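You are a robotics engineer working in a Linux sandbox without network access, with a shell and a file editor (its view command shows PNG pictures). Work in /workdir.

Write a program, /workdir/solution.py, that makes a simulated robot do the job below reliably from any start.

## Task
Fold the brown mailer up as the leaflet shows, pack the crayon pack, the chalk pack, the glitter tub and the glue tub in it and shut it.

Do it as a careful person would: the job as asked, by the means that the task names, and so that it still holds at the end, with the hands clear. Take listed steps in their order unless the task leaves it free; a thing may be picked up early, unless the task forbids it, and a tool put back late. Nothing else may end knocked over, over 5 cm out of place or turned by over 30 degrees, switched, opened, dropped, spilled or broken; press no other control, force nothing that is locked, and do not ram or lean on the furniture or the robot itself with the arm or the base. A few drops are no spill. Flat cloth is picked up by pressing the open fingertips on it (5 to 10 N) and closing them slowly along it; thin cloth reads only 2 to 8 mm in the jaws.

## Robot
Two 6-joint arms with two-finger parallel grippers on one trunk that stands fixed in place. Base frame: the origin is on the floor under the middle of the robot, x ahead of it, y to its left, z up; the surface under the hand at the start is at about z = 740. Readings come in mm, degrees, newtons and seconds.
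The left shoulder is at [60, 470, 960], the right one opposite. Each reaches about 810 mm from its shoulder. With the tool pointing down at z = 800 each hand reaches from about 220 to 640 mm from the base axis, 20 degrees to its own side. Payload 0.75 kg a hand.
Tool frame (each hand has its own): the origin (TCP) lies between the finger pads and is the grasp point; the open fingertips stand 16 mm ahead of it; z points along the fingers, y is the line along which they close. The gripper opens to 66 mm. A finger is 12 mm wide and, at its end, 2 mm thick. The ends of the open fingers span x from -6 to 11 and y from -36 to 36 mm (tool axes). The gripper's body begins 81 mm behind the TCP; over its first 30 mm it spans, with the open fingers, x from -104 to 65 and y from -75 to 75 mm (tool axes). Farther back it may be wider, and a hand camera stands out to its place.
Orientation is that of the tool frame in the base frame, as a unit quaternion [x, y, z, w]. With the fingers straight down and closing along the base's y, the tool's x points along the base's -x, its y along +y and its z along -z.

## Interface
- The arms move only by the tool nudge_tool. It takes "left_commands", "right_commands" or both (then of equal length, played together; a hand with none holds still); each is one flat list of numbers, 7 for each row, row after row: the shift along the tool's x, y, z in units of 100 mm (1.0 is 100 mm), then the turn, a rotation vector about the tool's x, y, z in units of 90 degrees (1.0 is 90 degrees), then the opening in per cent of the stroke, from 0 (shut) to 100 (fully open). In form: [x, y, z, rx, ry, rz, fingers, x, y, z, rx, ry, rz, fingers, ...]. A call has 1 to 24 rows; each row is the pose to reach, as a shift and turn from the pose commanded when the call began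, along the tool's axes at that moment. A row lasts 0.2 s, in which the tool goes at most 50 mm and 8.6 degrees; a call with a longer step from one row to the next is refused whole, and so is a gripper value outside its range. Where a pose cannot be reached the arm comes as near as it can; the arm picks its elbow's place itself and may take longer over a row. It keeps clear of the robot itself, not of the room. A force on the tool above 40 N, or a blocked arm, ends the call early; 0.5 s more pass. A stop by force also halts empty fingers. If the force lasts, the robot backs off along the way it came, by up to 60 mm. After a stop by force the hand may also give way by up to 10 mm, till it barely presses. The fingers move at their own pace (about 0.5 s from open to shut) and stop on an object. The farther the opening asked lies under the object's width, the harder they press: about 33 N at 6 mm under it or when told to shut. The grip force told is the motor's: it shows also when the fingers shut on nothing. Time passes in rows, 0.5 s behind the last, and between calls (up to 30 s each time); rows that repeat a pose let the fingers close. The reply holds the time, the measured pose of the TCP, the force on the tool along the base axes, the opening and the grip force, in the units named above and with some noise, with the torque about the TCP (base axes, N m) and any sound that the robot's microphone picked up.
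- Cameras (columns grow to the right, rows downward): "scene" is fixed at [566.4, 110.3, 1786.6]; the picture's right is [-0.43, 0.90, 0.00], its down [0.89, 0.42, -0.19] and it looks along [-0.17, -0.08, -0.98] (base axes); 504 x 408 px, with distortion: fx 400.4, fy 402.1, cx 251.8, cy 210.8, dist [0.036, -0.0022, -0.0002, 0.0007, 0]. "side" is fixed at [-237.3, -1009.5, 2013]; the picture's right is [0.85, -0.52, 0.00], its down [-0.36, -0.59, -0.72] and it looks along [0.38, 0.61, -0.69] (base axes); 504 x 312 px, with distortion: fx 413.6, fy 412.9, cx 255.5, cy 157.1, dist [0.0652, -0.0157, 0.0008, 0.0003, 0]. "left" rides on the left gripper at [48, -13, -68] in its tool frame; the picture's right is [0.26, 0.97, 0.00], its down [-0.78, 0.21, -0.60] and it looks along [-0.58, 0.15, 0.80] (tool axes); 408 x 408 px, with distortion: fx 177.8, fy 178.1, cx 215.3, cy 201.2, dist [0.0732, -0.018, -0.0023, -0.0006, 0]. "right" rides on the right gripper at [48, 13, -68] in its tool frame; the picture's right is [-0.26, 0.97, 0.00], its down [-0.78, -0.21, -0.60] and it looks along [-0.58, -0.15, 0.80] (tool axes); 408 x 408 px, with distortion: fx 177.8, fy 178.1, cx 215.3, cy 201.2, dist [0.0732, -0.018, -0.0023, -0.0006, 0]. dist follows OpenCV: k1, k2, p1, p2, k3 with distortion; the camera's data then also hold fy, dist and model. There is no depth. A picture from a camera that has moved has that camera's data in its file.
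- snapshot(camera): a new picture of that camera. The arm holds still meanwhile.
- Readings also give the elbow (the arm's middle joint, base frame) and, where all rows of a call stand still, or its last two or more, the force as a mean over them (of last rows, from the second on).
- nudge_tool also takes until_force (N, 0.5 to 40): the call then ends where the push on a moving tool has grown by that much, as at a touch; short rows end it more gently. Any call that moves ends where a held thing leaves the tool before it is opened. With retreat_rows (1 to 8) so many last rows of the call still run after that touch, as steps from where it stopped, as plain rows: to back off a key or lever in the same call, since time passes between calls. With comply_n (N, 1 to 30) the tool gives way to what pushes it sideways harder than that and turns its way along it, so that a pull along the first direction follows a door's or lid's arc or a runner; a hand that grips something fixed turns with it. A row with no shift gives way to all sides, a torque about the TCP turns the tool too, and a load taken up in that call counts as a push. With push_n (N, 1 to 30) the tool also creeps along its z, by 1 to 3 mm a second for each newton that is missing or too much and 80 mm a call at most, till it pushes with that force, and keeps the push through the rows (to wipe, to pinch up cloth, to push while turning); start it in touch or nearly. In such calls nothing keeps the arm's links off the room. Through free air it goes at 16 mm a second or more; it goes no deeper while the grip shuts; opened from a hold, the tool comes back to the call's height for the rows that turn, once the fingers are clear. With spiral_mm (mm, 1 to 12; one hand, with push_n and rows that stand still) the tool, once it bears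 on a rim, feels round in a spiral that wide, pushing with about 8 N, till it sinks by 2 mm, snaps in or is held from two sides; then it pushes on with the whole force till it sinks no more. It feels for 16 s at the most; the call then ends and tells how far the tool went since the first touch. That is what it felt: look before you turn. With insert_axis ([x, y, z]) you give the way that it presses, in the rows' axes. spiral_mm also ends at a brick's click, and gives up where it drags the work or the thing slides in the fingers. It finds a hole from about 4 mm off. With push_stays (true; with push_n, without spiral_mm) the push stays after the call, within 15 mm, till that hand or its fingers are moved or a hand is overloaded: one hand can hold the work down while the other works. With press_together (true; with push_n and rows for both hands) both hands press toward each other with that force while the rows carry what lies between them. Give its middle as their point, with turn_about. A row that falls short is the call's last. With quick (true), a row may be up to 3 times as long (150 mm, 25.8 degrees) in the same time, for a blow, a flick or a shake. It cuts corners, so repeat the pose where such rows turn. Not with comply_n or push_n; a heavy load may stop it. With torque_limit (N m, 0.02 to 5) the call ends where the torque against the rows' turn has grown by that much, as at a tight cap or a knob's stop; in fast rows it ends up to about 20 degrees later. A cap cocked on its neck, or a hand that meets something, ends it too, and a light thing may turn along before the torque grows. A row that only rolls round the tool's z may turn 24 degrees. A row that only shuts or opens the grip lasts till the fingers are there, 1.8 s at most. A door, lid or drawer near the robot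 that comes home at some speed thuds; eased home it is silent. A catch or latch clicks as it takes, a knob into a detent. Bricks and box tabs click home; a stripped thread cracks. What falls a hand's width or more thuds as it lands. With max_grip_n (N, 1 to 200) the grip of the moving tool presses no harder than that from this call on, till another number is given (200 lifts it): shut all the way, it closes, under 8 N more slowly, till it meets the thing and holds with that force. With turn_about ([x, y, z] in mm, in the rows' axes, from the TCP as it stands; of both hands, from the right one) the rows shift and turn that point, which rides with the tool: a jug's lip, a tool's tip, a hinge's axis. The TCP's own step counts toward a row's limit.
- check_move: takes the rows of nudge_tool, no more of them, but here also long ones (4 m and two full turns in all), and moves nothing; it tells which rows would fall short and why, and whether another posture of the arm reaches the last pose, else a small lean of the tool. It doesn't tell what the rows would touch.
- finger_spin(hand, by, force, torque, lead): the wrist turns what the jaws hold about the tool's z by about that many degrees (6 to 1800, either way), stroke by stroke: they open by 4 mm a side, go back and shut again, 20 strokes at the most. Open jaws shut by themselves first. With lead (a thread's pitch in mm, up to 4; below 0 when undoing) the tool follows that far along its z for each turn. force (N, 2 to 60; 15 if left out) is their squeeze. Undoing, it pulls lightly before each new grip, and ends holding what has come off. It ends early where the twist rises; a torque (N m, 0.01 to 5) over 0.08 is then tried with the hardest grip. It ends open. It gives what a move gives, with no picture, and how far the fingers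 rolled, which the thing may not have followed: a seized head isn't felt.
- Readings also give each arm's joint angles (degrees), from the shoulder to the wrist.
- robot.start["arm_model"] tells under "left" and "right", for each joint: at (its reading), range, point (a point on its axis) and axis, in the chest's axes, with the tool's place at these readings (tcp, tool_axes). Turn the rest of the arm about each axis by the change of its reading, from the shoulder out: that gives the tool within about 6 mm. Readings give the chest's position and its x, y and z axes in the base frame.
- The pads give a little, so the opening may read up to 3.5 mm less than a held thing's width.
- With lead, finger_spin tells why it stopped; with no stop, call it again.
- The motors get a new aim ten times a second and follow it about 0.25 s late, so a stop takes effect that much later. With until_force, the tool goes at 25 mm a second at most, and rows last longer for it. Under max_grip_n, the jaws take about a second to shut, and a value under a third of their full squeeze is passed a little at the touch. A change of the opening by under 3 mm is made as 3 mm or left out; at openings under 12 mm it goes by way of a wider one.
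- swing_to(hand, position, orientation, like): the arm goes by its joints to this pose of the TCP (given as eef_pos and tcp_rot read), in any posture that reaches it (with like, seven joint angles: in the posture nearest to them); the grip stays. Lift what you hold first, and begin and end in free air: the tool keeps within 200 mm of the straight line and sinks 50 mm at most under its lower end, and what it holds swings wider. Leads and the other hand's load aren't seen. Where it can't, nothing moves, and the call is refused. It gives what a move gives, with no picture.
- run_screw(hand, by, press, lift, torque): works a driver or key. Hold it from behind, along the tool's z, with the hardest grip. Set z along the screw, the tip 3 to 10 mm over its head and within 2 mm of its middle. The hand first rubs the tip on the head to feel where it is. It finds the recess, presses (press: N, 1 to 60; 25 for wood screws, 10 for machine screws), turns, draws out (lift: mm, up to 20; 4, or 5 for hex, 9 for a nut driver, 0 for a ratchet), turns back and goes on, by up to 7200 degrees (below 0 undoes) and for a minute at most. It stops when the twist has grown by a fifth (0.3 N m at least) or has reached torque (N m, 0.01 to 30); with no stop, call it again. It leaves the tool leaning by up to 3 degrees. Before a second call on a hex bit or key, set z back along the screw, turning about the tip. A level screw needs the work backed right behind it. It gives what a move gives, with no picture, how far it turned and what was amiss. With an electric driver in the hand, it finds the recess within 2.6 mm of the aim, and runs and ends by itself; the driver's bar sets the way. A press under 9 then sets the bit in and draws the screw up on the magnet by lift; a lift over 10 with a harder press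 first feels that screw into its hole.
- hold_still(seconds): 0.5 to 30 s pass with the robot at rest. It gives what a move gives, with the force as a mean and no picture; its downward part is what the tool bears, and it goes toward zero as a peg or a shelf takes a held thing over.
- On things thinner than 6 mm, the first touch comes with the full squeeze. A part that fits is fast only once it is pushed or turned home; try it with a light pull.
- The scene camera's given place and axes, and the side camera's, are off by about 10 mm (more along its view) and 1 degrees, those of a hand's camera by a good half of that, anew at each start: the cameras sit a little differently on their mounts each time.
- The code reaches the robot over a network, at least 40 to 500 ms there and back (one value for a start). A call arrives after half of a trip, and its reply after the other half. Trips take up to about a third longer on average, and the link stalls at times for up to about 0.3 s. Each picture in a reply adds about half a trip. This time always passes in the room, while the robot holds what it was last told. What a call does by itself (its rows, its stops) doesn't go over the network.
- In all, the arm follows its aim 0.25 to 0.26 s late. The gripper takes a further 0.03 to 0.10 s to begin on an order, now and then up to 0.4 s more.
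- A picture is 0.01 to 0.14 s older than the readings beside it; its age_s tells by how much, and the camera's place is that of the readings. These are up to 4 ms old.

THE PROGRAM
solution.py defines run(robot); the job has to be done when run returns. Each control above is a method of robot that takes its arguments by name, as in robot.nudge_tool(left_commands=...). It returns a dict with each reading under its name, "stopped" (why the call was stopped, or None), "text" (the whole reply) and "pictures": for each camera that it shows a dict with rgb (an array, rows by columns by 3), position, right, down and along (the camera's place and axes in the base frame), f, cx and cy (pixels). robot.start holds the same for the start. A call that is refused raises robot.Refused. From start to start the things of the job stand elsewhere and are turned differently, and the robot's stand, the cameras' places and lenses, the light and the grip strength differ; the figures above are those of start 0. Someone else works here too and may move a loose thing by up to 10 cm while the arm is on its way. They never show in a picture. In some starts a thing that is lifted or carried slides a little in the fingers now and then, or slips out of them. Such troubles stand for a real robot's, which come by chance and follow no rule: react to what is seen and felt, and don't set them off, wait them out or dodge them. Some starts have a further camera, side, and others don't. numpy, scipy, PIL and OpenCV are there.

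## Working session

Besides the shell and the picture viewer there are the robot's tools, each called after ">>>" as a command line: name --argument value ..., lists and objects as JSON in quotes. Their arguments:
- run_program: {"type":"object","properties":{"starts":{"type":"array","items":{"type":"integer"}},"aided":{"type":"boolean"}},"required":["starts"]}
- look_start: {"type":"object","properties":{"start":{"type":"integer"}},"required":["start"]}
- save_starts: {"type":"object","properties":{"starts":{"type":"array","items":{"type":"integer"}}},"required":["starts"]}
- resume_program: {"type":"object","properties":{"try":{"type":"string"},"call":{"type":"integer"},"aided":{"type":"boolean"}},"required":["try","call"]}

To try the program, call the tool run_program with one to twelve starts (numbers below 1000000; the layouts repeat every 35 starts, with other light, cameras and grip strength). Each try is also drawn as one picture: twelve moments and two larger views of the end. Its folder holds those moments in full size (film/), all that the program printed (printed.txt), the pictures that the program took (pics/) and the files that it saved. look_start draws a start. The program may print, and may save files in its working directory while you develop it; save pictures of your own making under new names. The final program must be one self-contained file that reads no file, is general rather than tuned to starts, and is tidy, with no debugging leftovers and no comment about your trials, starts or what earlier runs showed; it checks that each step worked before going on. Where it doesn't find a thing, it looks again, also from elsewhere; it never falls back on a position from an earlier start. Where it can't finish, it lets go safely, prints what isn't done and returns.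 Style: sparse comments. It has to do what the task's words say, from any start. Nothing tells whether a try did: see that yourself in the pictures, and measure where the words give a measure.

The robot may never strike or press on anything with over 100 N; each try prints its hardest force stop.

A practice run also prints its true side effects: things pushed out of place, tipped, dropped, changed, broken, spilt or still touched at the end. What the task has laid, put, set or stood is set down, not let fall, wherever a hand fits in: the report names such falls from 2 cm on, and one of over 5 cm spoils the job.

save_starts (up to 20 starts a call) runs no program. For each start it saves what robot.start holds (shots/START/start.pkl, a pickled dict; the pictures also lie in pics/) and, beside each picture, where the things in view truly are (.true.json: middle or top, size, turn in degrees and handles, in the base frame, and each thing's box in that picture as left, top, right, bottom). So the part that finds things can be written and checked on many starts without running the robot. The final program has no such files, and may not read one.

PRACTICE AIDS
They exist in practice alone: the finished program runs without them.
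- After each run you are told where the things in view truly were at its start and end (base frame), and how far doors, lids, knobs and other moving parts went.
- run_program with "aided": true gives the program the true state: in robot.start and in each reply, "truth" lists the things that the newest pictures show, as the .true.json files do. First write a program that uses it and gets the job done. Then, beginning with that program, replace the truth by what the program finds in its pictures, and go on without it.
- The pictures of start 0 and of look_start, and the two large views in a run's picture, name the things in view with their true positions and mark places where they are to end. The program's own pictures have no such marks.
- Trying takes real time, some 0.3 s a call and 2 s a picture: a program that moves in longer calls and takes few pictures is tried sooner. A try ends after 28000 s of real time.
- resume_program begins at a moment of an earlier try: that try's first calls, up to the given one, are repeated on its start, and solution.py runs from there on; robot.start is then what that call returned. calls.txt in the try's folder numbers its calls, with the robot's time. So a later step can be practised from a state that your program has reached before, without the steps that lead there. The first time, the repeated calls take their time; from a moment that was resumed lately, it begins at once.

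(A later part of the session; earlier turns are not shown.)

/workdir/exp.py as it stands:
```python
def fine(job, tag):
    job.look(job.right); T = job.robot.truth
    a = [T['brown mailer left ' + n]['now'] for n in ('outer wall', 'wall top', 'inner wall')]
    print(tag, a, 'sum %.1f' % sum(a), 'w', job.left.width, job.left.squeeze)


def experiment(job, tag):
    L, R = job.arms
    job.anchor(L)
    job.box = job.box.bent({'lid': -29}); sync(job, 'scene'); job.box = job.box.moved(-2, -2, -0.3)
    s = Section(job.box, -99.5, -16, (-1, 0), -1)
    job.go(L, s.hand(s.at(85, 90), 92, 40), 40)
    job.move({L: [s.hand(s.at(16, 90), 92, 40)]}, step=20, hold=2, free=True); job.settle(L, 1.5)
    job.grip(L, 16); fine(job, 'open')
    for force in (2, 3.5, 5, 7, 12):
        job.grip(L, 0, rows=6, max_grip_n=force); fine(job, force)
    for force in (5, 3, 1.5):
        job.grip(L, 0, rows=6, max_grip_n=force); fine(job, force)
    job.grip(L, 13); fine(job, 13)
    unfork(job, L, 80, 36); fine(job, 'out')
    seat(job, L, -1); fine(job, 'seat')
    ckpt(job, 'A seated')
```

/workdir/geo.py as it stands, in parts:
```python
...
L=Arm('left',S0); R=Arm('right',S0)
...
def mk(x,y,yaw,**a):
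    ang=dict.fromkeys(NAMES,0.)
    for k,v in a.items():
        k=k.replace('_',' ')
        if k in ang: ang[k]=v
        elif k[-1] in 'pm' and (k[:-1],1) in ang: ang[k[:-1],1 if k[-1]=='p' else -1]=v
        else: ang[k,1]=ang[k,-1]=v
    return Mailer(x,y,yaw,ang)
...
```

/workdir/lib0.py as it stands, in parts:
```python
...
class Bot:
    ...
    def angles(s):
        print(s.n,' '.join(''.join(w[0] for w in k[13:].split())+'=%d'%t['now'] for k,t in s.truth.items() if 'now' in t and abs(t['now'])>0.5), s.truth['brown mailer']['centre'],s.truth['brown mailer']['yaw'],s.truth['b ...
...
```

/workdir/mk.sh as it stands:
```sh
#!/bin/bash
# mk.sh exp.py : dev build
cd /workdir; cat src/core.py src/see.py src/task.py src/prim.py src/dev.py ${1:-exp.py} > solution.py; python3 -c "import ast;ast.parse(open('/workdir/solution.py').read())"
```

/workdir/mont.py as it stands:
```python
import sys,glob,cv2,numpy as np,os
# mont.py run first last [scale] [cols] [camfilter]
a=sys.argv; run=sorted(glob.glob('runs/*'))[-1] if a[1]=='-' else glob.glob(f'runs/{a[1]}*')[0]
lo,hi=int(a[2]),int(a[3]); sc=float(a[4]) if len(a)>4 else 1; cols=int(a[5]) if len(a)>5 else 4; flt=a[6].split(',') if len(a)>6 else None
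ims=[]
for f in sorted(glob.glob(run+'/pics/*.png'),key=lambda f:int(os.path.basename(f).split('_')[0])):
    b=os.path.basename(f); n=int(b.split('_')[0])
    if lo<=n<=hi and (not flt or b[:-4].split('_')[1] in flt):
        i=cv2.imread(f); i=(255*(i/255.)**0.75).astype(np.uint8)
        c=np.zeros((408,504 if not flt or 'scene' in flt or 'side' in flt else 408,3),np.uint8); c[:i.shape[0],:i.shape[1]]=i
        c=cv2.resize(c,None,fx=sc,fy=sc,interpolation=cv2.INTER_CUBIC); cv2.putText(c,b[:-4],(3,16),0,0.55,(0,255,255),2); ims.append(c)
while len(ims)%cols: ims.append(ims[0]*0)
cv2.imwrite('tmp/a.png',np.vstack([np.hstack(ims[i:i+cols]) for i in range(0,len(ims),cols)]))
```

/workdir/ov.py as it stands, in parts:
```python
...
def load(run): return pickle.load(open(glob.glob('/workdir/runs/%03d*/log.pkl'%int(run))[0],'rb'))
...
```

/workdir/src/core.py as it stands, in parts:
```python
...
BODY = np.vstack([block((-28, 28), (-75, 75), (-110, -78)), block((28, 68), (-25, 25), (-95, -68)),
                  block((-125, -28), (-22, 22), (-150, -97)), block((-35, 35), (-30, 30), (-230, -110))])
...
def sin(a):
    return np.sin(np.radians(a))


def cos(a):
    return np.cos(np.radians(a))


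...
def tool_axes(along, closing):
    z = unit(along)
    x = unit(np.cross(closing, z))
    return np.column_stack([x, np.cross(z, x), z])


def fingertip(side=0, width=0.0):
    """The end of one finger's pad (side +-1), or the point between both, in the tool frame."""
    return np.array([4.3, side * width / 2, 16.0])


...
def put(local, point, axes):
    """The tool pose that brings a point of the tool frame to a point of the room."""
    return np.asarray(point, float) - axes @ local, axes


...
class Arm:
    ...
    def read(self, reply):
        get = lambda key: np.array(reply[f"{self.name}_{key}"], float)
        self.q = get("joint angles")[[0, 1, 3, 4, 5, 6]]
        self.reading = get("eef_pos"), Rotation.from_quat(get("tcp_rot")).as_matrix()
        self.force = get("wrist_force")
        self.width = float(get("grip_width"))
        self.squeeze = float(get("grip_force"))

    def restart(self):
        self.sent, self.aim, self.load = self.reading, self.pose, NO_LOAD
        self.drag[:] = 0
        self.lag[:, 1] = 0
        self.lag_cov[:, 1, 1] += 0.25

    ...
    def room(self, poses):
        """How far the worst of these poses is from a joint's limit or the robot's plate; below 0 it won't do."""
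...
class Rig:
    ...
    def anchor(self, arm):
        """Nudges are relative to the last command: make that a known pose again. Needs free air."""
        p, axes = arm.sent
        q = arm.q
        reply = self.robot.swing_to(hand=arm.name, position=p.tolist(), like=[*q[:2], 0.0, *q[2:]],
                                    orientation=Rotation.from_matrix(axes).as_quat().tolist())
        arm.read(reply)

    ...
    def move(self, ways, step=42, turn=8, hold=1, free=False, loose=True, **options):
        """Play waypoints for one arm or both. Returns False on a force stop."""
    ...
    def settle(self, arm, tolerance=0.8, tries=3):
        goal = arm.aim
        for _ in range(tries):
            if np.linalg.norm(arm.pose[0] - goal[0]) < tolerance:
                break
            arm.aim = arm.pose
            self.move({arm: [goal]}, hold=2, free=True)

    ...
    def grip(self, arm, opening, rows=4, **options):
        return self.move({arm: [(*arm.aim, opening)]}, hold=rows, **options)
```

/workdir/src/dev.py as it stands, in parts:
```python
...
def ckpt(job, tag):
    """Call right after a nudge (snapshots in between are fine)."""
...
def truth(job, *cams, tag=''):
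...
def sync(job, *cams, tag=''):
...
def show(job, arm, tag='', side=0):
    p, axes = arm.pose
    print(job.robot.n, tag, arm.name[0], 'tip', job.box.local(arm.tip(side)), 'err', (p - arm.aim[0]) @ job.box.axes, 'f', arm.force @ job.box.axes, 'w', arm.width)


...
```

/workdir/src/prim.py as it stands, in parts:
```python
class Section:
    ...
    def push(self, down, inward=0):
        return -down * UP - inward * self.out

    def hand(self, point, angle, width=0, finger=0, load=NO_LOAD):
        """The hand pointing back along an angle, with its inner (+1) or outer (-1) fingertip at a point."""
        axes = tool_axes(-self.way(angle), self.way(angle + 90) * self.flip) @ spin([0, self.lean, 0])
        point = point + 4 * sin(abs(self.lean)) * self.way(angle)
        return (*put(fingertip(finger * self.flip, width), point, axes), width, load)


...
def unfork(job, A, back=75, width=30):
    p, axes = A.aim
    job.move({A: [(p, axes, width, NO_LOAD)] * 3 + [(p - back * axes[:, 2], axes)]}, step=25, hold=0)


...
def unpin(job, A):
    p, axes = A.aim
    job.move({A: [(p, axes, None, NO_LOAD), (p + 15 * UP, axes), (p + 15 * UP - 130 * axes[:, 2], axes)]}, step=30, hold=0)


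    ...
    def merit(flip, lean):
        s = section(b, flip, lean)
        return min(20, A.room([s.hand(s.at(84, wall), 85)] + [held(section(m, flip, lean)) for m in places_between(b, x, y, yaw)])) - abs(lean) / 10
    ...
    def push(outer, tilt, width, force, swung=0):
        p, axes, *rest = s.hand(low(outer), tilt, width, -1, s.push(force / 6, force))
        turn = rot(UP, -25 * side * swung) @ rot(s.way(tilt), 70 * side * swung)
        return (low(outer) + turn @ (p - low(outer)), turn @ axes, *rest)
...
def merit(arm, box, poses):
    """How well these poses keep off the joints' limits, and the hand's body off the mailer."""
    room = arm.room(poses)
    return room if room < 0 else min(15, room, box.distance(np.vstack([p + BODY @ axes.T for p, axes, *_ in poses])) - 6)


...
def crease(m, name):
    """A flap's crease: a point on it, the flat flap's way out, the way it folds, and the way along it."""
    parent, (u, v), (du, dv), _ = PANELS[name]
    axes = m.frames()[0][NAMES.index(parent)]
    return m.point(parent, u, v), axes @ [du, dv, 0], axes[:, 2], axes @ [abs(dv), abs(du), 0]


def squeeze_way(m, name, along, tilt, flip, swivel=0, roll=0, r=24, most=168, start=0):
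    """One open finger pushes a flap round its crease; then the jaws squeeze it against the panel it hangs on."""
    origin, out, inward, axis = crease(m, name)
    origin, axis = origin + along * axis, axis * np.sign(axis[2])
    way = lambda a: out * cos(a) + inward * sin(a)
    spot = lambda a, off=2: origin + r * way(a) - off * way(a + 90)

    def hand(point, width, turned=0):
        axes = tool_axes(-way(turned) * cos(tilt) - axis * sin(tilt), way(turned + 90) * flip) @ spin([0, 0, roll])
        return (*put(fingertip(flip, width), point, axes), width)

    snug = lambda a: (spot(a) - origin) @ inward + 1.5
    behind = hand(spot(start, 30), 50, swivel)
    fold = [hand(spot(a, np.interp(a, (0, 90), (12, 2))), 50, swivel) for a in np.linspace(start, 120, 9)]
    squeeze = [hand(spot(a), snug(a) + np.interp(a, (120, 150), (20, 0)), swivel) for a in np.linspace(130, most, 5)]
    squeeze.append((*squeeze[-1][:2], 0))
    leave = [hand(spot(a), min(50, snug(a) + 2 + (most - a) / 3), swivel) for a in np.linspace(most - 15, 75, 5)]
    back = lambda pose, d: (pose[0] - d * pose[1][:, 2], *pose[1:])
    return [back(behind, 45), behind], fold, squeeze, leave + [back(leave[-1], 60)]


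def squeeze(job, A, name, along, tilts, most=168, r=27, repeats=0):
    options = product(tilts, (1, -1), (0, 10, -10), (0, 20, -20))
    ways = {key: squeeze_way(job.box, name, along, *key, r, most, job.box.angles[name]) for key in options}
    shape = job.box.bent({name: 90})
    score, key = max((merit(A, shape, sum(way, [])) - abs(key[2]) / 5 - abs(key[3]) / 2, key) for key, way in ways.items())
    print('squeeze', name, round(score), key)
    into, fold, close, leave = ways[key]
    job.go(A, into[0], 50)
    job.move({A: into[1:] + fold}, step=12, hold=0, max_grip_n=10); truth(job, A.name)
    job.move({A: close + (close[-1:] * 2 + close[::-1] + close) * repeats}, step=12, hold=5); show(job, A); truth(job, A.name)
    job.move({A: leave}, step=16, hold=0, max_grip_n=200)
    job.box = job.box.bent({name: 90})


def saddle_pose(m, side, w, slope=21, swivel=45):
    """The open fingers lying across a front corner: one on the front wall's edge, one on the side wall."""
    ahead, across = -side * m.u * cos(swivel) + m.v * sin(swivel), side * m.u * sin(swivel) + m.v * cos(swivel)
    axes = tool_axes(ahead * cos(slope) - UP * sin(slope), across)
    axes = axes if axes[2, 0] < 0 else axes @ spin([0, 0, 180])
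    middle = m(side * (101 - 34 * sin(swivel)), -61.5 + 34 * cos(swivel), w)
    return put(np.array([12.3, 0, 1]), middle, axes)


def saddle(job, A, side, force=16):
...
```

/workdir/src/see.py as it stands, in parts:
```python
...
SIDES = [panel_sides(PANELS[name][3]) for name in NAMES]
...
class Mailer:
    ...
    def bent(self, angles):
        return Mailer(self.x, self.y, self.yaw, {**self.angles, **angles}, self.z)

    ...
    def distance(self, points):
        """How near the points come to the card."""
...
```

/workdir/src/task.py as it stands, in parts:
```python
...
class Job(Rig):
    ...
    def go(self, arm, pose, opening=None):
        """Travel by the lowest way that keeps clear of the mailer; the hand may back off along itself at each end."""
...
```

>>> resume_program --try "073_start27" --call 406 --aided true

```text
start 27: the program ran to its end; ended at 822 s after 34 calls; force stops 0; side effects: none; picture: runs/075_start27/film.png
truly, at the start (base frame, mm): brown mailer middle [369.0, 146.0, 741.0], turned -89.0 degrees; crayon pack middle [561.0, -310.0, 753.0], turned -171.0 degrees; brown mailer inside top [373.0, 146.0, 743.0], turned -89.0 degrees; chalk pack middle [481.0, -317.0, 753.0], turned -176.0 degrees; glitter tub middle [551.0, -210.0, 756.0], turned -174.0 degrees; glue tub middle [472.0, -218.0, 756.0], turned -174.0 degrees; brown mailer right outer wall middle [371.0, 11.0, 741.0], turned to 0.0 degrees (shut 90.0, open 0.0); brown mailer right wall top middle [372.0, -23.0, 741.0], turned to 0.0 degrees (shut 90.0, open 0.0); brown mailer right front ear middle [280.0, 17.0, 741.0], turned to -0.0 degrees (shut 90.0, open 0.0); brown mailer right inner wall middle [373.0, -58.0, 741.0], turned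 to 0.0 degrees (shut 90.0, open 0.0); brown mailer right back ear middle [463.0, 21.0, 741.0], turned to 0.0 degrees (shut 90.0, open 0.0); brown mailer front wall middle [276.0, 145.0, 741.0], turned to 0.0 degrees (shut 90.0, open 0.0); brown mailer back wall middle [462.0, 148.0, 741.0], turned to -0.0 degrees (shut 90.0, open 0.0); brown mailer right lid wing middle [556.0, 34.0, 741.0], turned to 0.0 degrees (shut 90.0, open 0.0); brown mailer lid middle [553.0, 150.0, 741.0], turned to -0.0 degrees (shut 90.0, open 0.0); brown mailer left outer wall middle [366.0, 281.0, 741.0], turned to 0.0 degrees (shut 90.0, open 0.0)
truly, at the end (base frame, mm): brown mailer middle [400.0, 141.0, 741.0], turned -88.0 degrees; crayon pack middle [561.0, -310.0, 753.0], turned -171.0 degrees; brown mailer inside top [404.0, 141.0, 743.0], turned -88.0 degrees; chalk pack middle [481.0, -317.0, 753.0], turned -176.0 degrees; glitter tub middle [551.0, -210.0, 756.0], turned -174.0 degrees; glue tub middle [472.0, -218.0, 756.0], turned -174.0 degrees; brown mailer right wall top middle [404.0, 41.0, 804.0], turned to 94.0 degrees (shut 90.0, open 0.0); brown mailer right front ear middle [369.0, 40.0, 772.0], turned to 89.5 degrees (shut 90.0, open 0.0); brown mailer left wall top middle [396.0, 241.0, 806.0], turned to 69.6 degrees (shut 90.0, open 0.0); brown mailer right inner wall middle [404.0, 45.0, 773.0], turned to 85.3 degrees (shut 90.0, open 0.0); brown mailer right outer wall middle [404.0, 38.0, 773.0], turned to 89.6 degrees (shut 90.0, open 0.0); brown mailer left inner wall middle [396.0, 237.0, 776.0], turned to 108.9 degrees (shut 90.0, open 0.0); brown mailer front wall middle [338.0, 139.0, 773.0], turned to 89.2 degrees (shut 90.0, open 0.0); brown mailer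 left outer wall middle [396.0, 244.0, 773.0], turned to 89.9 degrees (shut 90.0, open 0.0); brown mailer left lid wing middle [485.0, 260.0, 859.0], turned to 0.4 degrees (shut 90.0, open 0.0); brown mailer back wall middle [462.0, 144.0, 773.0], turned to 89.0 degrees (shut 90.0, open 0.0)
truly, parts that move: brown mailer right outer wall turns from 90 (shut) to 0 (open) degrees: 0 at the start, 0 to 89.6 on the way, 89.6 at the end; brown mailer right wall top turns from 90 (shut) to 0 (open) degrees: 0 at the start, 0 to 94.1 on the way, 94 at the end; brown mailer right front ear turns from 90 (shut) to 0 (open) degrees: -0 at the start, -0 to 89.5 on the way, 89.5 at the end; brown mailer right inner wall turns from 90 (shut) to 0 (open) degrees: 0 at the start, 0 to 85.3 on the way, 85.3 at the end; brown mailer right back ear turns from 90 (shut) to 0 (open) degrees: 0 at the start, 0 to 0 on the way, 0 at the end; brown mailer front wall turns from 90 (shut) to 0 (open) degrees: 0 at the start, 0 to 89.2 on the way, 89.2 at the end; brown mailer back wall turns from 90 (shut) to 0 (open) degrees: -0 at the start, -0 to 89 on the way, 89 at the end; brown mailer right lid wing turns from 90 (shut) to 0 (open) degrees: 0 at the start, 0 to 0 on the way, 0 at the end
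resumed A seated gap 0.6
408  row=90 rwt=94 rfe=90 riw=85 fw=89 bw=89 low=90 liw=109 lwt=70 | [399.0, 143.0, 741.0] -88.0 0
open [89.9, 69.6, 108.9] sum 268.4 w 16.0 0.1
2 [90.0, 70.4, 109.6] sum 270.0 w 9.2 3.9
3.5 [90.0, 70.4, 109.6] sum 270.0 w 9.2 3.5
5 [90.0, 70.4, 109.6] sum 270.0 w 9.2 4.0
7 [90.1, 70.0, 110.0] sum 270.1 w 8.5 20.2
12 [90.1, 70.0, 110.1] sum 270.2 w 8.5 19.6
5 [90.1, 69.9, 110.2] sum 270.2 w 8.5 19.9
3 [90.1, 69.8, 110.2] sum 270.1 w 8.5 20.1
1.5 [90.1, 69.8, 110.3] sum 270.2 w 8.5 20.0
13 [89.9, 69.4, 109.2] sum 268.5 w 13.3 0.1
out [89.9, 69.4, 109.2] sum 268.5 w 36.4 0.0
437 seat l tip [-97.8 -30.9  67.1] err [-0.9 -0.9  1.1] f [-6.  -5.6 25.4] w 0.0
seat [89.9, 69.6, 108.9] sum 268.4 w 0.0 1.0
CKPT A seated call 440 t 821
```

```bash
cd /workdir
python - <<'EOF'
s=open('exp.py').read()
a=s.index("    job.go(L, s.hand"); b=s.index("    unfork(job")
s=s[:a]+'''    job.go(L, s.hand(s.at(85, 90), 92, 40), 40)
    job.move({L: [s.hand(s.at(24, 90), 85, 40)]}, step=20, hold=2, free=True); job.settle(L, 1.5)
    at = lambda a, opening, down=0: (*s.hand(s.at(24, 90), a, 9)[:2], opening, s.push(down))
    for _ in range(2):
        job.move({L: [at(85, 14)]}, hold=1)
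        job.grip(L, 0, rows=5, max_grip_n=200); fine(job, 'shut')
        for a in (92, 98):
            job.move({L: [at(a, 0, 6)]}, turn=3, hold=2); fine(job, a)
        job.move({L: [at(98, 14)]}, hold=2); fine(job, 'open')
'''+s[b:]
open('exp.py','w').write(s)
EOF
./mk.sh
```

```text
(no output)
```

>>> resume_program --try "073_start27" --call 406 --aided true

```text
start 27: the program ran to its end; ended at 818 s after 35 calls; force stops 0; side effects: kit box front is still touched; picture: runs/076_start27/film.png
truly, at the start (base frame, mm): brown mailer middle [369.0, 146.0, 741.0], turned -89.0 degrees; crayon pack middle [561.0, -310.0, 753.0], turned -171.0 degrees; brown mailer inside top [373.0, 146.0, 743.0], turned -89.0 degrees; chalk pack middle [481.0, -317.0, 753.0], turned -176.0 degrees; glitter tub middle [551.0, -210.0, 756.0], turned -174.0 degrees; glue tub middle [472.0, -218.0, 756.0], turned -174.0 degrees; brown mailer right outer wall middle [371.0, 11.0, 741.0], turned to 0.0 degrees (shut 90.0, open 0.0); brown mailer right wall top middle [372.0, -23.0, 741.0], turned to 0.0 degrees (shut 90.0, open 0.0); brown mailer right front ear middle [280.0, 17.0, 741.0], turned to -0.0 degrees (shut 90.0, open 0.0); brown mailer right inner wall middle [373.0, -58.0, 741.0], turned to 0.0 degrees (shut 90.0, open 0.0); brown mailer right back ear middle [463.0, 21.0, 741.0], turned to 0.0 degrees (shut 90.0, open 0.0); brown mailer front wall middle [276.0, 145.0, 741.0], turned to 0.0 degrees (shut 90.0, open 0.0); brown mailer back wall middle [462.0, 148.0, 741.0], turned to -0.0 degrees (shut 90.0, open 0.0); brown mailer right lid wing middle [556.0, 34.0, 741.0], turned to 0.0 degrees (shut 90.0, open 0.0); brown mailer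 lid middle [553.0, 150.0, 741.0], turned to -0.0 degrees (shut 90.0, open 0.0); brown mailer left outer wall middle [366.0, 281.0, 741.0], turned to 0.0 degrees (shut 90.0, open 0.0)
truly, at the end (base frame, mm): brown mailer middle [402.0, 141.0, 741.0], turned -88.0 degrees; crayon pack middle [561.0, -310.0, 753.0], turned -171.0 degrees; brown mailer inside top [406.0, 141.0, 743.0], turned -88.0 degrees; chalk pack middle [481.0, -317.0, 753.0], turned -176.0 degrees; glitter tub middle [551.0, -210.0, 756.0], turned -174.0 degrees; glue tub middle [472.0, -218.0, 756.0], turned -174.0 degrees; brown mailer right wall top middle [406.0, 41.0, 804.0], turned to 94.0 degrees (shut 90.0, open 0.0); brown mailer right front ear middle [371.0, 39.0, 772.0], turned to 89.5 degrees (shut 90.0, open 0.0); brown mailer left wall top middle [398.0, 241.0, 805.0], turned to 89.5 degrees (shut 90.0, open 0.0); brown mailer right inner wall middle [405.0, 44.0, 773.0], turned to 85.3 degrees (shut 90.0, open 0.0); brown mailer right outer wall middle [406.0, 37.0, 773.0], turned to 89.6 degrees (shut 90.0, open 0.0); brown mailer front wall middle [340.0, 138.0, 773.0], turned to 89.4 degrees (shut 90.0, open 0.0); brown mailer left inner wall middle [398.0, 237.0, 774.0], turned to 89.8 degrees (shut 90.0, open 0.0); brown mailer left outer wall middle [398.0, 244.0, 773.0], turned to 89.6 degrees (shut 90.0, open 0.0); brown mailer left lid wing middle [487.0, 259.0, 859.0], turned to 0.4 degrees (shut 90.0, open 0.0); brown mailer back wall middle [464.0, 143.0, 773.0], turned to 89.2 degrees (shut 90.0, open 0.0)
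truly, parts that move: brown mailer right outer wall turns from 90 (shut) to 0 (open) degrees: 0 at the start, 0 to 89.6 on the way, 89.6 at the end; brown mailer right wall top turns from 90 (shut) to 0 (open) degrees: 0 at the start, 0 to 94.1 on the way, 94 at the end; brown mailer right front ear turns from 90 (shut) to 0 (open) degrees: -0 at the start, -0 to 89.5 on the way, 89.5 at the end; brown mailer right inner wall turns from 90 (shut) to 0 (open) degrees: 0 at the start, 0 to 85.3 on the way, 85.3 at the end; brown mailer right back ear turns from 90 (shut) to 0 (open) degrees: 0 at the start, 0 to 0 on the way, 0 at the end; brown mailer front wall turns from 90 (shut) to 0 (open) degrees: 0 at the start, 0 to 89.4 on the way, 89.4 at the end; brown mailer back wall turns from 90 (shut) to 0 (open) degrees: -0 at the start, -0 to 89.2 on the way, 89.2 at the end; brown mailer right lid wing turns from 90 (shut) to 0 (open) degrees: 0 at the start, 0 to 0 on the way, 0 at the end
resumed A seated gap 0.6
408  row=90 rwt=94 rfe=90 riw=85 fw=89 bw=89 low=90 liw=109 lwt=70 | [399.0, 143.0, 741.0] -88.0 0
shut [89.8, 76.4, 103.8] sum 270.0 w 8.8 33.3
  TXT 417 heard: click, click
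92 [90.4, 80.9, 99.5] sum 270.8 w 8.5 32.8
98 [90.4, 82.2, 98.2] sum 270.8 w 9.4 32.5
open [89.6, 81.7, 97.6] sum 268.9 w 14.6 0.3
shut [89.7, 82.2, 98.1] sum 270.0 w 8.8 33.2
92 [90.4, 83.3, 97.1] sum 270.8 w 8.5 32.8
98 [90.4, 84.6, 95.9] sum 270.9 w 9.5 32.7
open [89.6, 83.8, 95.5] sum 268.9 w 13.5 0.1
out [89.6, 83.8, 95.5] sum 268.9 w 35.5 0.1
438 seat l tip [-96.5 -28.4  64.9] err [ 0.5  1.5 -1.1] f [-0.5  0.  17.6] w 0.0
seat [89.6, 89.5, 89.8] sum 268.9 w 0.0 25.9
CKPT A seated call 441 t 818
```

```bash
cd /workdir
python - <<'EOF'
s=open('src/prim.py').read()
s=s.replace("origin, axis = origin + along * axis, axis * np.sign(axis[2])","origin = origin + along * axis")
s+='''

def swivel_way(m, name, along, tilt, flip, r, most):
    """The fingers take a flap by its faces, turn it round its crease and bring it back to where it will rest."""
    origin, out, inward, axis = crease(m, name)
    way = lambda a: out * cos(a) + inward * sin(a)
    def hand(a, width=0, back=0):
        axes = tool_axes(-way(a) * cos(tilt) - axis * sin(tilt), way(a + 90) * flip)
        return (*put(fingertip(), origin + along * axis + r * way(a) - back * axes[:, 2], axes), width)
    now, rest = m.angles[name], 0.6 * (most - 15) + 6
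    return ([hand(now, 56, 60), hand(now, 56)], [hand(a) for a in np.linspace(now, most, 12)],
            [hand(a) for a in np.linspace(most, rest, 6)] + [hand(rest, 30)] * 3 + [hand(rest, 30, 60)])


def swivel(job, A, name, along, tilts, r, most):
    ways = {key: swivel_way(job.box, name, along, *key, r, most) for key in product(tilts, (1, -1))}
    score, key = max((merit(A, job.box.bent({name: 90}), sum(way, [])), key) for key, way in ways.items())
    print('swivel', name, round(score), key)
    into, fold, leave = ways[key]
    job.go(A, into[0], 56)
    job.move({A: into[1:]}, step=20, hold=1, free=True); job.grip(A, 0, rows=2, max_grip_n=200)
    job.move({A: fold}, hold=2); truth(job, A.name)
    job.move({A: leave}, step=25, hold=0)
    job.box = job.box.bent({name: 0.6 * (most - 15)})
'''
open('src/prim.py','w').write(s)
EOF
./mk.sh; cat > t.py <<'EOF'
exec(open('geo.py').read())
bd=lambda b,P: round(b.distance(np.vstack([p+BODY@ax.T for p,ax,*_ in P])))
for x,y in ((402,141),(380,220)):
  b=mk(x,y,-88,front=89,back=89,lid=-27,tuck=10,outer=90,top=90,inner=90,front_ear=90,back_ear=90)
  print(x,y,'tuck swivel')
  for most in (110,130):
    print(most,[(t,f,round(L.room(P)),bd(b.bent({'tuck':10}),P[6:])) for t in (-30,-45,-60,-75) for f in (1,-1) for P in [sum(swivel_way(b,'tuck',-62,t,f,34,most),[])] if L.room(P)>=0])
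  for lid in (-27,-10):
    b2=b.bent({'tuck':62,'lid':lid})
    print('tuck squeeze',lid,[(t,f,sw,round(L.room(P)),bd(b2,P)) for t in (0,-20,-40,-55) for f in (1,-1) for sw in (0,10) for P in [sum(squeeze_way(b2,'tuck',-40,t,f,sw,0,30,168,62),[])] if L.room(P)>=0])
  b=b.bent({'tuck':103})
  for A,side in ((L,-1),(R,1)):
    n=('wing',side)
    print(n,[(t,f,round(A.room(P)),bd(b,P)) for t in (0,15,30,45) for f in (1,-1) for P in [sum(swivel_way(b,n,195,t,f,34,70),[])] if A.room(P)>=0])
    b2=b.bent({n:33})
    print('  squeeze',[(t,f,round(A.room(P)),bd(b2,P)) for t in (-10,0,15,30,45) for f in (1,-1) for P in [sum(squeeze_way(b2,n,185,t,f,0,0,27,168,33),[])] if A.room(P)>=0])
EOF
python t.py
```

```text
402 141 tuck swivel
110 [(-45, 1, 13, 47), (-60, 1, 32, 33), (-75, 1, 31, 17)]
130 [(-45, 1, 11, 10), (-60, 1, 32, 17), (-75, 1, 30, 11)]
tuck squeeze -27 [(-40, 1, 10, 23, 21), (-40, -1, 10, 21, 20), (-55, 1, 0, 22, 21), (-55, 1, 10, 27, 17), (-55, -1, 0, 21, 0), (-55, -1, 10, 26, 1)]
tuck squeeze -10 [(0, 1, 10, 18, 24), (0, -1, 10, 16, 24), (-20, 1, 0, 26, 32), (-20, 1, 10, 40, 26), (-20, -1, 0, 25, 24), (-20, -1, 10, 39, 16), (-40, 1, 0, 39, 28), (-40, 1, 10, 44, 21), (-40, -1, 0, 38, 19), (-40, -1, 10, 44, 20), (-55, 1, 0, 38, 21), (-55, 1, 10, 41, 17), (-55, -1, 0, 38, 0), (-55, -1, 10, 42, 1)]
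('wing', -1) [(15, 1, 4, 55), (15, -1, 3, 63), (30, 1, 5, 51), (30, -1, 11, 55), (45, -1, 28, 54)]
  squeeze [(-10, 1, 9, 15), (-10, -1, 10, 21), (0, 1, 13, 13), (0, -1, 14, 19), (15, 1, 18, 12), (15, -1, 18, 16), (30, 1, 20, 18), (30, -1, 21, 13), (45, 1, 21, 16), (45, -1, 21, 11)]
('wing', 1) [(30, 1, 5, 55)]
  squeeze [(0, 1, 0, 19), (15, 1, 0, 16), (15, -1, 0, 12)]
380 220 tuck swivel
110 [(-45, 1, 28, 47), (-60, 1, 32, 33), (-75, 1, 31, 17)]
130 [(-45, 1, 25, 10), (-60, 1, 32, 17), (-75, 1, 31, 11)]
tuck squeeze -27 [(-20, 1, 10, 14, 26), (-20, -1, 10, 12, 16), (-40, 1, 0, 19, 28), (-40, 1, 10, 29, 21), (-40, -1, 0, 18, 19), (-40, -1, 10, 28, 20), (-55, 1, 0, 27, 21), (-55, 1, 10, 33, 17), (-55, -1, 0, 27, 0), (-55, -1, 10, 33, 1)]
tuck squeeze -10 [(0, 1, 0, 16, 34), (0, 1, 10, 31, 24), (0, -1, 0, 16, 34), (0, -1, 10, 30, 24), (-20, 1, 0, 31, 32), (-20, 1, 10, 43, 26), (-20, -1, 0, 30, 24), (-20, -1, 10, 43, 16), (-40, 1, 0, 39, 28), (-40, 1, 10, 49, 21), (-40, -1, 0, 39, 19), (-40, -1, 10, 48, 20), (-55, 1, 0, 41, 21), (-55, 1, 10, 46, 17), (-55, -1, 0, 41, 0), (-55, -1, 10, 47, 1)]
('wing', -1) [(15, 1, 7, 55), (15, -1, 5, 63), (30, 1, 9, 51), (30, -1, 11, 55), (45, -1, 27, 54)]
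  squeeze [(-10, 1, 9, 15), (-10, -1, 10, 21), (0, 1, 14, 13), (0, -1, 14, 19), (15, 1, 19, 12), (15, -1, 20, 16), (30, 1, 23, 18), (30, -1, 23, 13), (45, 1, 24, 16), (45, -1, 24, 11)]
('wing', 1) [(15, 1, 1, 63)]
  squeeze []
```

```bash
cd /workdir
python - <<'EOF'
s=open('src/prim.py').read()
a=s.index("def squeeze(job"); b=s.index("def saddle_pose")
s=s[:a]+'''def squeeze(job, A, name, along, tilts, r=27, repeats=0):
    options = product(tilts, (1, -1), (0, 10, -10))
    ways = {key: squeeze_way(job.box, name, along, *key, 0, r, 168, job.box.angles[name]) for key in options}
    shape = job.box.bent({name: 90})
    score, key = max((merit(A, shape, sum(way, [])) - abs(key[2]) / 5, key) for key, way in ways.items())
    print('squeeze', name, round(score), key)
    into, fold, close, leave = ways[key]
    job.go(A, into[0], 50)
    job.move({A: into[1:] + fold}, step=12, hold=0, max_grip_n=10); truth(job, A.name)
    for again in range(repeats + 1):
        job.move({A: leave[:4] * bool(again) + close}, step=16, hold=5); show(job, A); truth(job, A.name)
    job.move({A: leave}, step=16, hold=0, max_grip_n=200)
    job.box = job.box.bent({name: 95})


'''+s[b:]
open('src/prim.py','w').write(s)
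EOF
cat > exp.py <<'EOF'
def experiment(job, tag):
    L, R = job.arms
    job.anchor(L)
    job.box = job.box.bent({'lid': -26}); sync(job, 'left', 'scene')
    swivel(job, L, 'tuck', -62, (-60,), 34, 128)
    sync(job, 'left', 'scene', tag='tuck'); ckpt(job, 'tuck bent')
    squeeze(job, L, 'tuck', -45, (-40, -50), 30, 3)
    sync(job, 'left', 'scene', tag='tuck'); ckpt(job, 'tuck set')
    swivel(job, L, ('wing', -1), 195, (30, 45), 34, 75)
    sync(job, 'left', 'scene', tag='wing')
    squeeze(job, L, ('wing', -1), 185, (0, 15))
    sync(job, 'left', 'scene', tag='wing'); ckpt(job, 'wing A')
EOF
./mk.sh
```

```text
(no output)
```

>>> resume_program --try "076_start27" --call 441 --aided true

```text
start 27: the program ran to its end; ended at 920 s after 48 calls; force stops 0; side effects: none; picture: runs/077_start27/film.png
truly, at the start (base frame, mm): brown mailer middle [369.0, 146.0, 741.0], turned -89.0 degrees; crayon pack middle [561.0, -310.0, 753.0], turned -171.0 degrees; brown mailer inside top [373.0, 146.0, 743.0], turned -89.0 degrees; chalk pack middle [481.0, -317.0, 753.0], turned -176.0 degrees; glitter tub middle [551.0, -210.0, 756.0], turned -174.0 degrees; glue tub middle [472.0, -218.0, 756.0], turned -174.0 degrees; brown mailer right outer wall middle [371.0, 11.0, 741.0], turned to 0.0 degrees (shut 90.0, open 0.0); brown mailer right wall top middle [372.0, -23.0, 741.0], turned to 0.0 degrees (shut 90.0, open 0.0); brown mailer right front ear middle [280.0, 17.0, 741.0], turned to -0.0 degrees (shut 90.0, open 0.0); brown mailer right inner wall middle [373.0, -58.0, 741.0], turned to 0.0 degrees (shut 90.0, open 0.0); brown mailer right back ear middle [463.0, 21.0, 741.0], turned to 0.0 degrees (shut 90.0, open 0.0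); brown mailer front wall middle [276.0, 145.0, 741.0], turned to 0.0 degrees (shut 90.0, open 0.0); brown mailer back wall middle [462.0, 148.0, 741.0], turned to -0.0 degrees (shut 90.0, open 0.0); brown mailer right lid wing middle [556.0, 34.0, 741.0], turned to 0.0 degrees (shut 90.0, open 0.0); brown mailer lid middle [553.0, 150.0, 741.0], turned to -0.0 degrees (shut 90.0, open 0.0); brown mailer left outer wall middle [366.0, 281.0, 741.0], turned to 0.0 degrees (shut 90.0, open 0.0)
truly, at the end (base frame, mm): brown mailer middle [379.0, 91.0, 741.0], turned -72.0 degrees; crayon pack middle [561.0, -310.0, 753.0], turned -171.0 degrees; brown mailer inside top [383.0, 92.0, 743.0], turned -72.0 degrees; chalk pack middle [481.0, -317.0, 753.0], turned -176.0 degrees; glitter tub middle [551.0, -210.0, 756.0], turned -174.0 degrees; glue tub middle [472.0, -218.0, 756.0], turned -174.0 degrees; brown mailer front wall middle [320.0, 71.0, 773.0], turned to 89.9 degrees (shut 90.0, open 0.0); brown mailer right wall top middle [410.0, -5.0, 804.0], turned to 94.0 degrees (shut 90.0, open 0.0); brown mailer right inner wall middle [409.0, -1.0, 773.0], turned to 85.4 degrees (shut 90.0, open 0.0); brown mailer back wall middle [437.0, 110.0, 773.0], turned to 90.8 degrees (shut 90.0, open 0.0); brown mailer right outer wall middle [411.0, -8.0, 773.0], turned to 89.6 degrees (shut 90.0, open 0.0); brown mailer left lid wing middle [411.0, 219.0, 866.0], turned to 32.5 degrees (shut 90.0, open 0.0); brown mailer lid middle [456.0, 116.0, 861.0], turned to -21.2 degrees (shut 90.0, open 0.0); brown mailer left wall top middle [348.0, 186.0, 805.0], turned to 89.5 degrees (shut 90.0, open 0.0); brown mailer left inner wall middle [349.0, 182.0, 774.0], turned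 to 89.9 degrees (shut 90.0, open 0.0); brown mailer left outer wall middle [346.0, 189.0, 773.0], turned to 89.6 degrees (shut 90.0, open 0.0)
truly, parts that move: brown mailer right outer wall turns from 90 (shut) to 0 (open) degrees: 0 at the start, 0 to 89.6 on the way, 89.6 at the end; brown mailer right wall top turns from 90 (shut) to 0 (open) degrees: 0 at the start, 0 to 94.1 on the way, 94 at the end; brown mailer right front ear turns from 90 (shut) to 0 (open) degrees: -0 at the start, -0 to 89.5 on the way, 89.5 at the end; brown mailer right inner wall turns from 90 (shut) to 0 (open) degrees: 0 at the start, 0 to 85.4 on the way, 85.4 at the end; brown mailer right back ear turns from 90 (shut) to 0 (open) degrees: 0 at the start, 0 to 89.6 on the way, 89.6 at the end; brown mailer front wall turns from 90 (shut) to 0 (open) degrees: 0 at the start, 0 to 89.9 on the way, 89.9 at the end; brown mailer back wall turns from 90 (shut) to 0 (open) degrees: -0 at the start, -0 to 91 on the way, 90.8 at the end; brown mailer right lid wing turns from 90 (shut) to 0 (open) degrees: 0 at the start, 0 to 0.6 on the way, 0.6 at the end
resumed A seated gap 0.7
444  row=90 rwt=94 rfe=90 riw=85 fw=89 bw=89 low=90 liw=90 lwt=90 | [402.0, 141.0, 741.0] -88.0 0
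swivel tuck 12 (-60, 1)
451  row=90 rwt=94 rfe=90 riw=85 rbe=90 fw=90 l=-24 lwt=90 tf=124 | [409.0, 140.0, 741.0] -89.0 0
454 tuck row=90 rwt=94 rfe=90 riw=85 rbe=90 fw=90 bw=90 rlw=1 tf=65 | [408.0, 140.0, 741.0] -89.0 0
CKPT tuck bent call 455 t 845
squeeze tuck 15 (-50, 1, 0)
458  row=90 rwt=94 rfe=90 riw=85 fw=90 bw=90 rlw=1 l=-20 tf=65 | [392.0, 139.0, 741.0] -85.0 0
459  l tip [-45.6 102.7 149. ] err [-0.6  3.3  1.6] f [-2.2 -6.5  2. ] w 0.0
460  row=90 rwt=94 rfe=90 riw=85 fw=90 bw=91 rlw=1 l=-22 tf=65 | [384.0, 137.0, 741.0] -83.0 0
461  l tip [-44.2 102.5 148.7] err [0.8 3.1 1.3] f [ -2.7 -11.6   1.9] w 0.0
462  row=90 rwt=94 rfe=90 riw=85 fw=90 bw=91 rlw=1 l=-21 tf=65 | [383.0, 137.0, 741.0] -83.0 0
463  l tip [-44.3 101.8 148.2] err [0.6 2.4 0.8] f [ -2.4 -10.    2.2] w 0.0
464  row=90 rwt=94 rfe=90 riw=85 fw=90 bw=91 rlw=1 l=-21 tf=65 | [383.0, 137.0, 741.0] -83.0 0
465  l tip [-45.2 101.3 147.1] err [-0.3  1.8 -0.4] f [-1.4 -6.7  1. ] w 0.0
466  row=90 rwt=94 rfe=90 riw=85 fw=90 bw=91 rlw=1 l=-21 tf=65 | [383.0, 137.0, 741.0] -83.0 0
469 tuck row=90 rwt=94 rfe=90 riw=85 fw=90 bw=91 rlw=1 l=-21 tf=64 | [382.0, 137.0, 741.0] -83.0 0
CKPT tuck set call 470 t 879
swivel ('wing', -1) 15 (45, -1)
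476  row=90 rwt=94 rfe=90 riw=85 rbe=90 fw=90 l=-21 lwt=90 llw=66 tf=64 | [395.0, 125.0, 742.0] -74.0 0
479 wing row=90 rwt=94 rfe=90 riw=85 rbe=90 fw=90 bw=91 rlw=1 l=-21 llw=32 | [393.0, 129.0, 741.0] -76.0 0
squeeze ('wing', -1) 15 (15, 1, 0)
483  row=90 rwt=94 rfe=90 riw=85 fw=90 bw=91 l=-21 liw=90 lwt=90 llw=33 | [383.0, 98.0, 741.0] -73.0 0
484  l tip [-66.7  80.3 122.4] err [-0.7  1.2  0.2] f [-2.5 -5.5  3.2] w 0.0
485  row=90 rwt=94 rfe=90 riw=85 fw=90 bw=91 l=-21 liw=90 lwt=90 llw=32 | [380.0, 91.0, 741.0] -73.0 0
488 wing row=90 rwt=94 rfe=90 riw=85 fw=90 bw=91 l=-21 liw=90 lwt=90 llw=32 | [379.0, 91.0, 741.0] -72.0 0
CKPT wing A call 489 t 920
```

```bash
cd /workdir; python mont.py 077 0 999 0.8 4 scene; python - <<'EOF'
import pickle,numpy as np
np.set_printoptions(precision=1,suppress=True,linewidth=170)
for r in ('073','076','077'):
  G=pickle.load(open(f'runs/{r}_start27/log.pkl','rb'))
  print(r,[(g['n'],g['arms'][1][0][0].round(0).tolist()) for g in G[::max(1,len(G)//5)]])
EOF
```

```text
073 [(348, [369.0, 75.0, 818.0]), (357, [369.0, 75.0, 818.0]), (366, [369.0, 74.0, 818.0]), (387, [369.0, 75.0, 818.0]), (394, [369.0, 74.0, 818.0]), (404, [370.0, 74.0, 818.0])]
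076 [(408, [370.0, 74.0, 818.0]), (418, [370.0, 74.0, 818.0]), (422, [370.0, 74.0, 818.0]), (427, [370.0, 74.0, 818.0]), (431, [370.0, 74.0, 818.0]), (440, [370.0, 74.0, 818.0])]
077 [(443, [370.0, 74.0, 818.0]), (453, [372.0, 74.0, 820.0]), (460, [371.0, 74.0, 819.0]), (466, [371.0, 74.0, 819.0]), (476, [370.0, 74.0, 818.0]), (483, [370.0, 74.0, 818.0]), (488, [370.0, 74.0, 818.0])]
```

View /workdir/tmp/a.png

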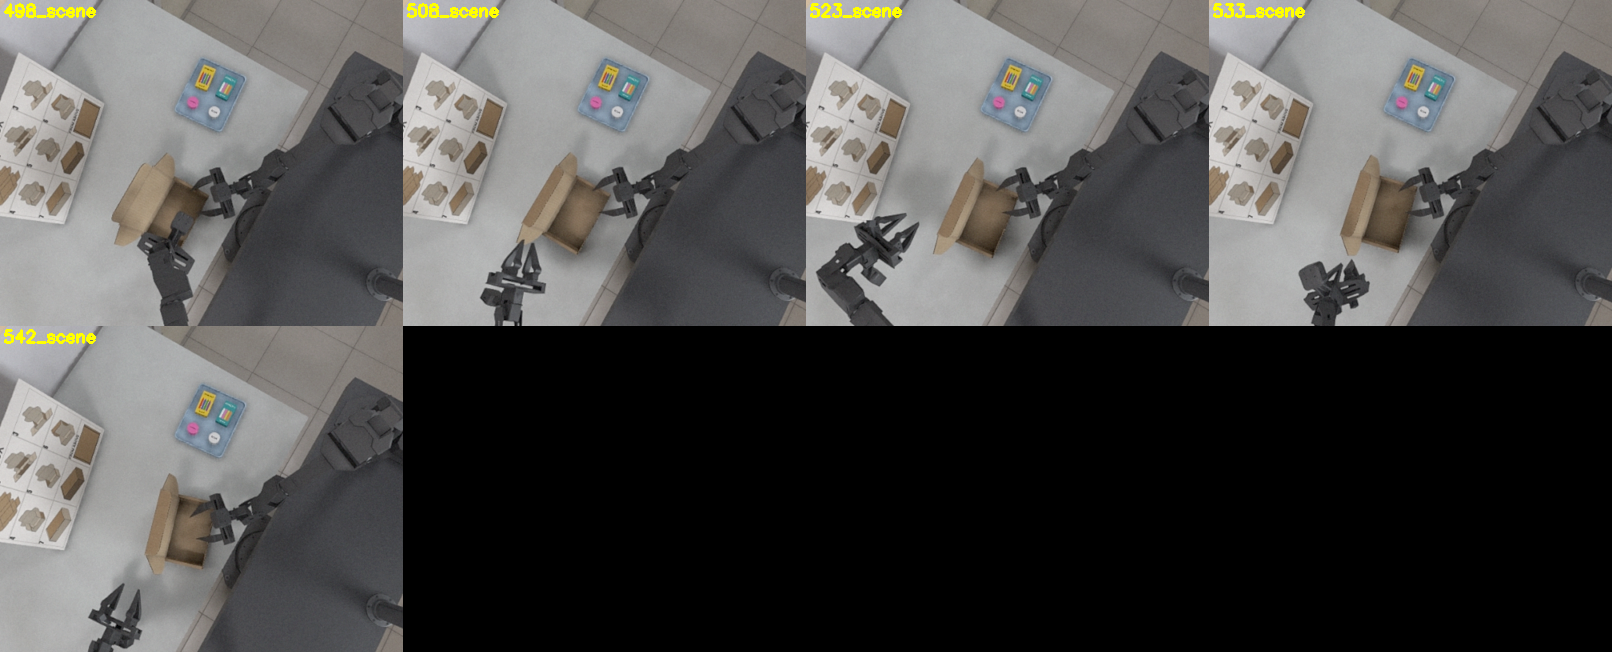

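```bash
cd /workdir; python - <<'EOF'
s=open('exp.py').read()
s=s.replace("    job.anchor(L)\n    job.box = job.box.bent({'lid': -26}); sync(job, 'left', 'scene')\n","""    print('R force', R.force)
    job.anchor(L); job.box = job.box.bent({'lid': -26}); sync(job, 'left', 'scene')
    R.restart(); unpin(job, R); job.anchor(R); saddle(job, R, 1)
    job.anchor(L); job.grip(L, 30); print('R force', R.force)
""")
open('exp.py','w').write(s)
EOF
./mk.sh; grep -n "right" runs/073_start27/printed.txt | head
```

```text
(no output)
```

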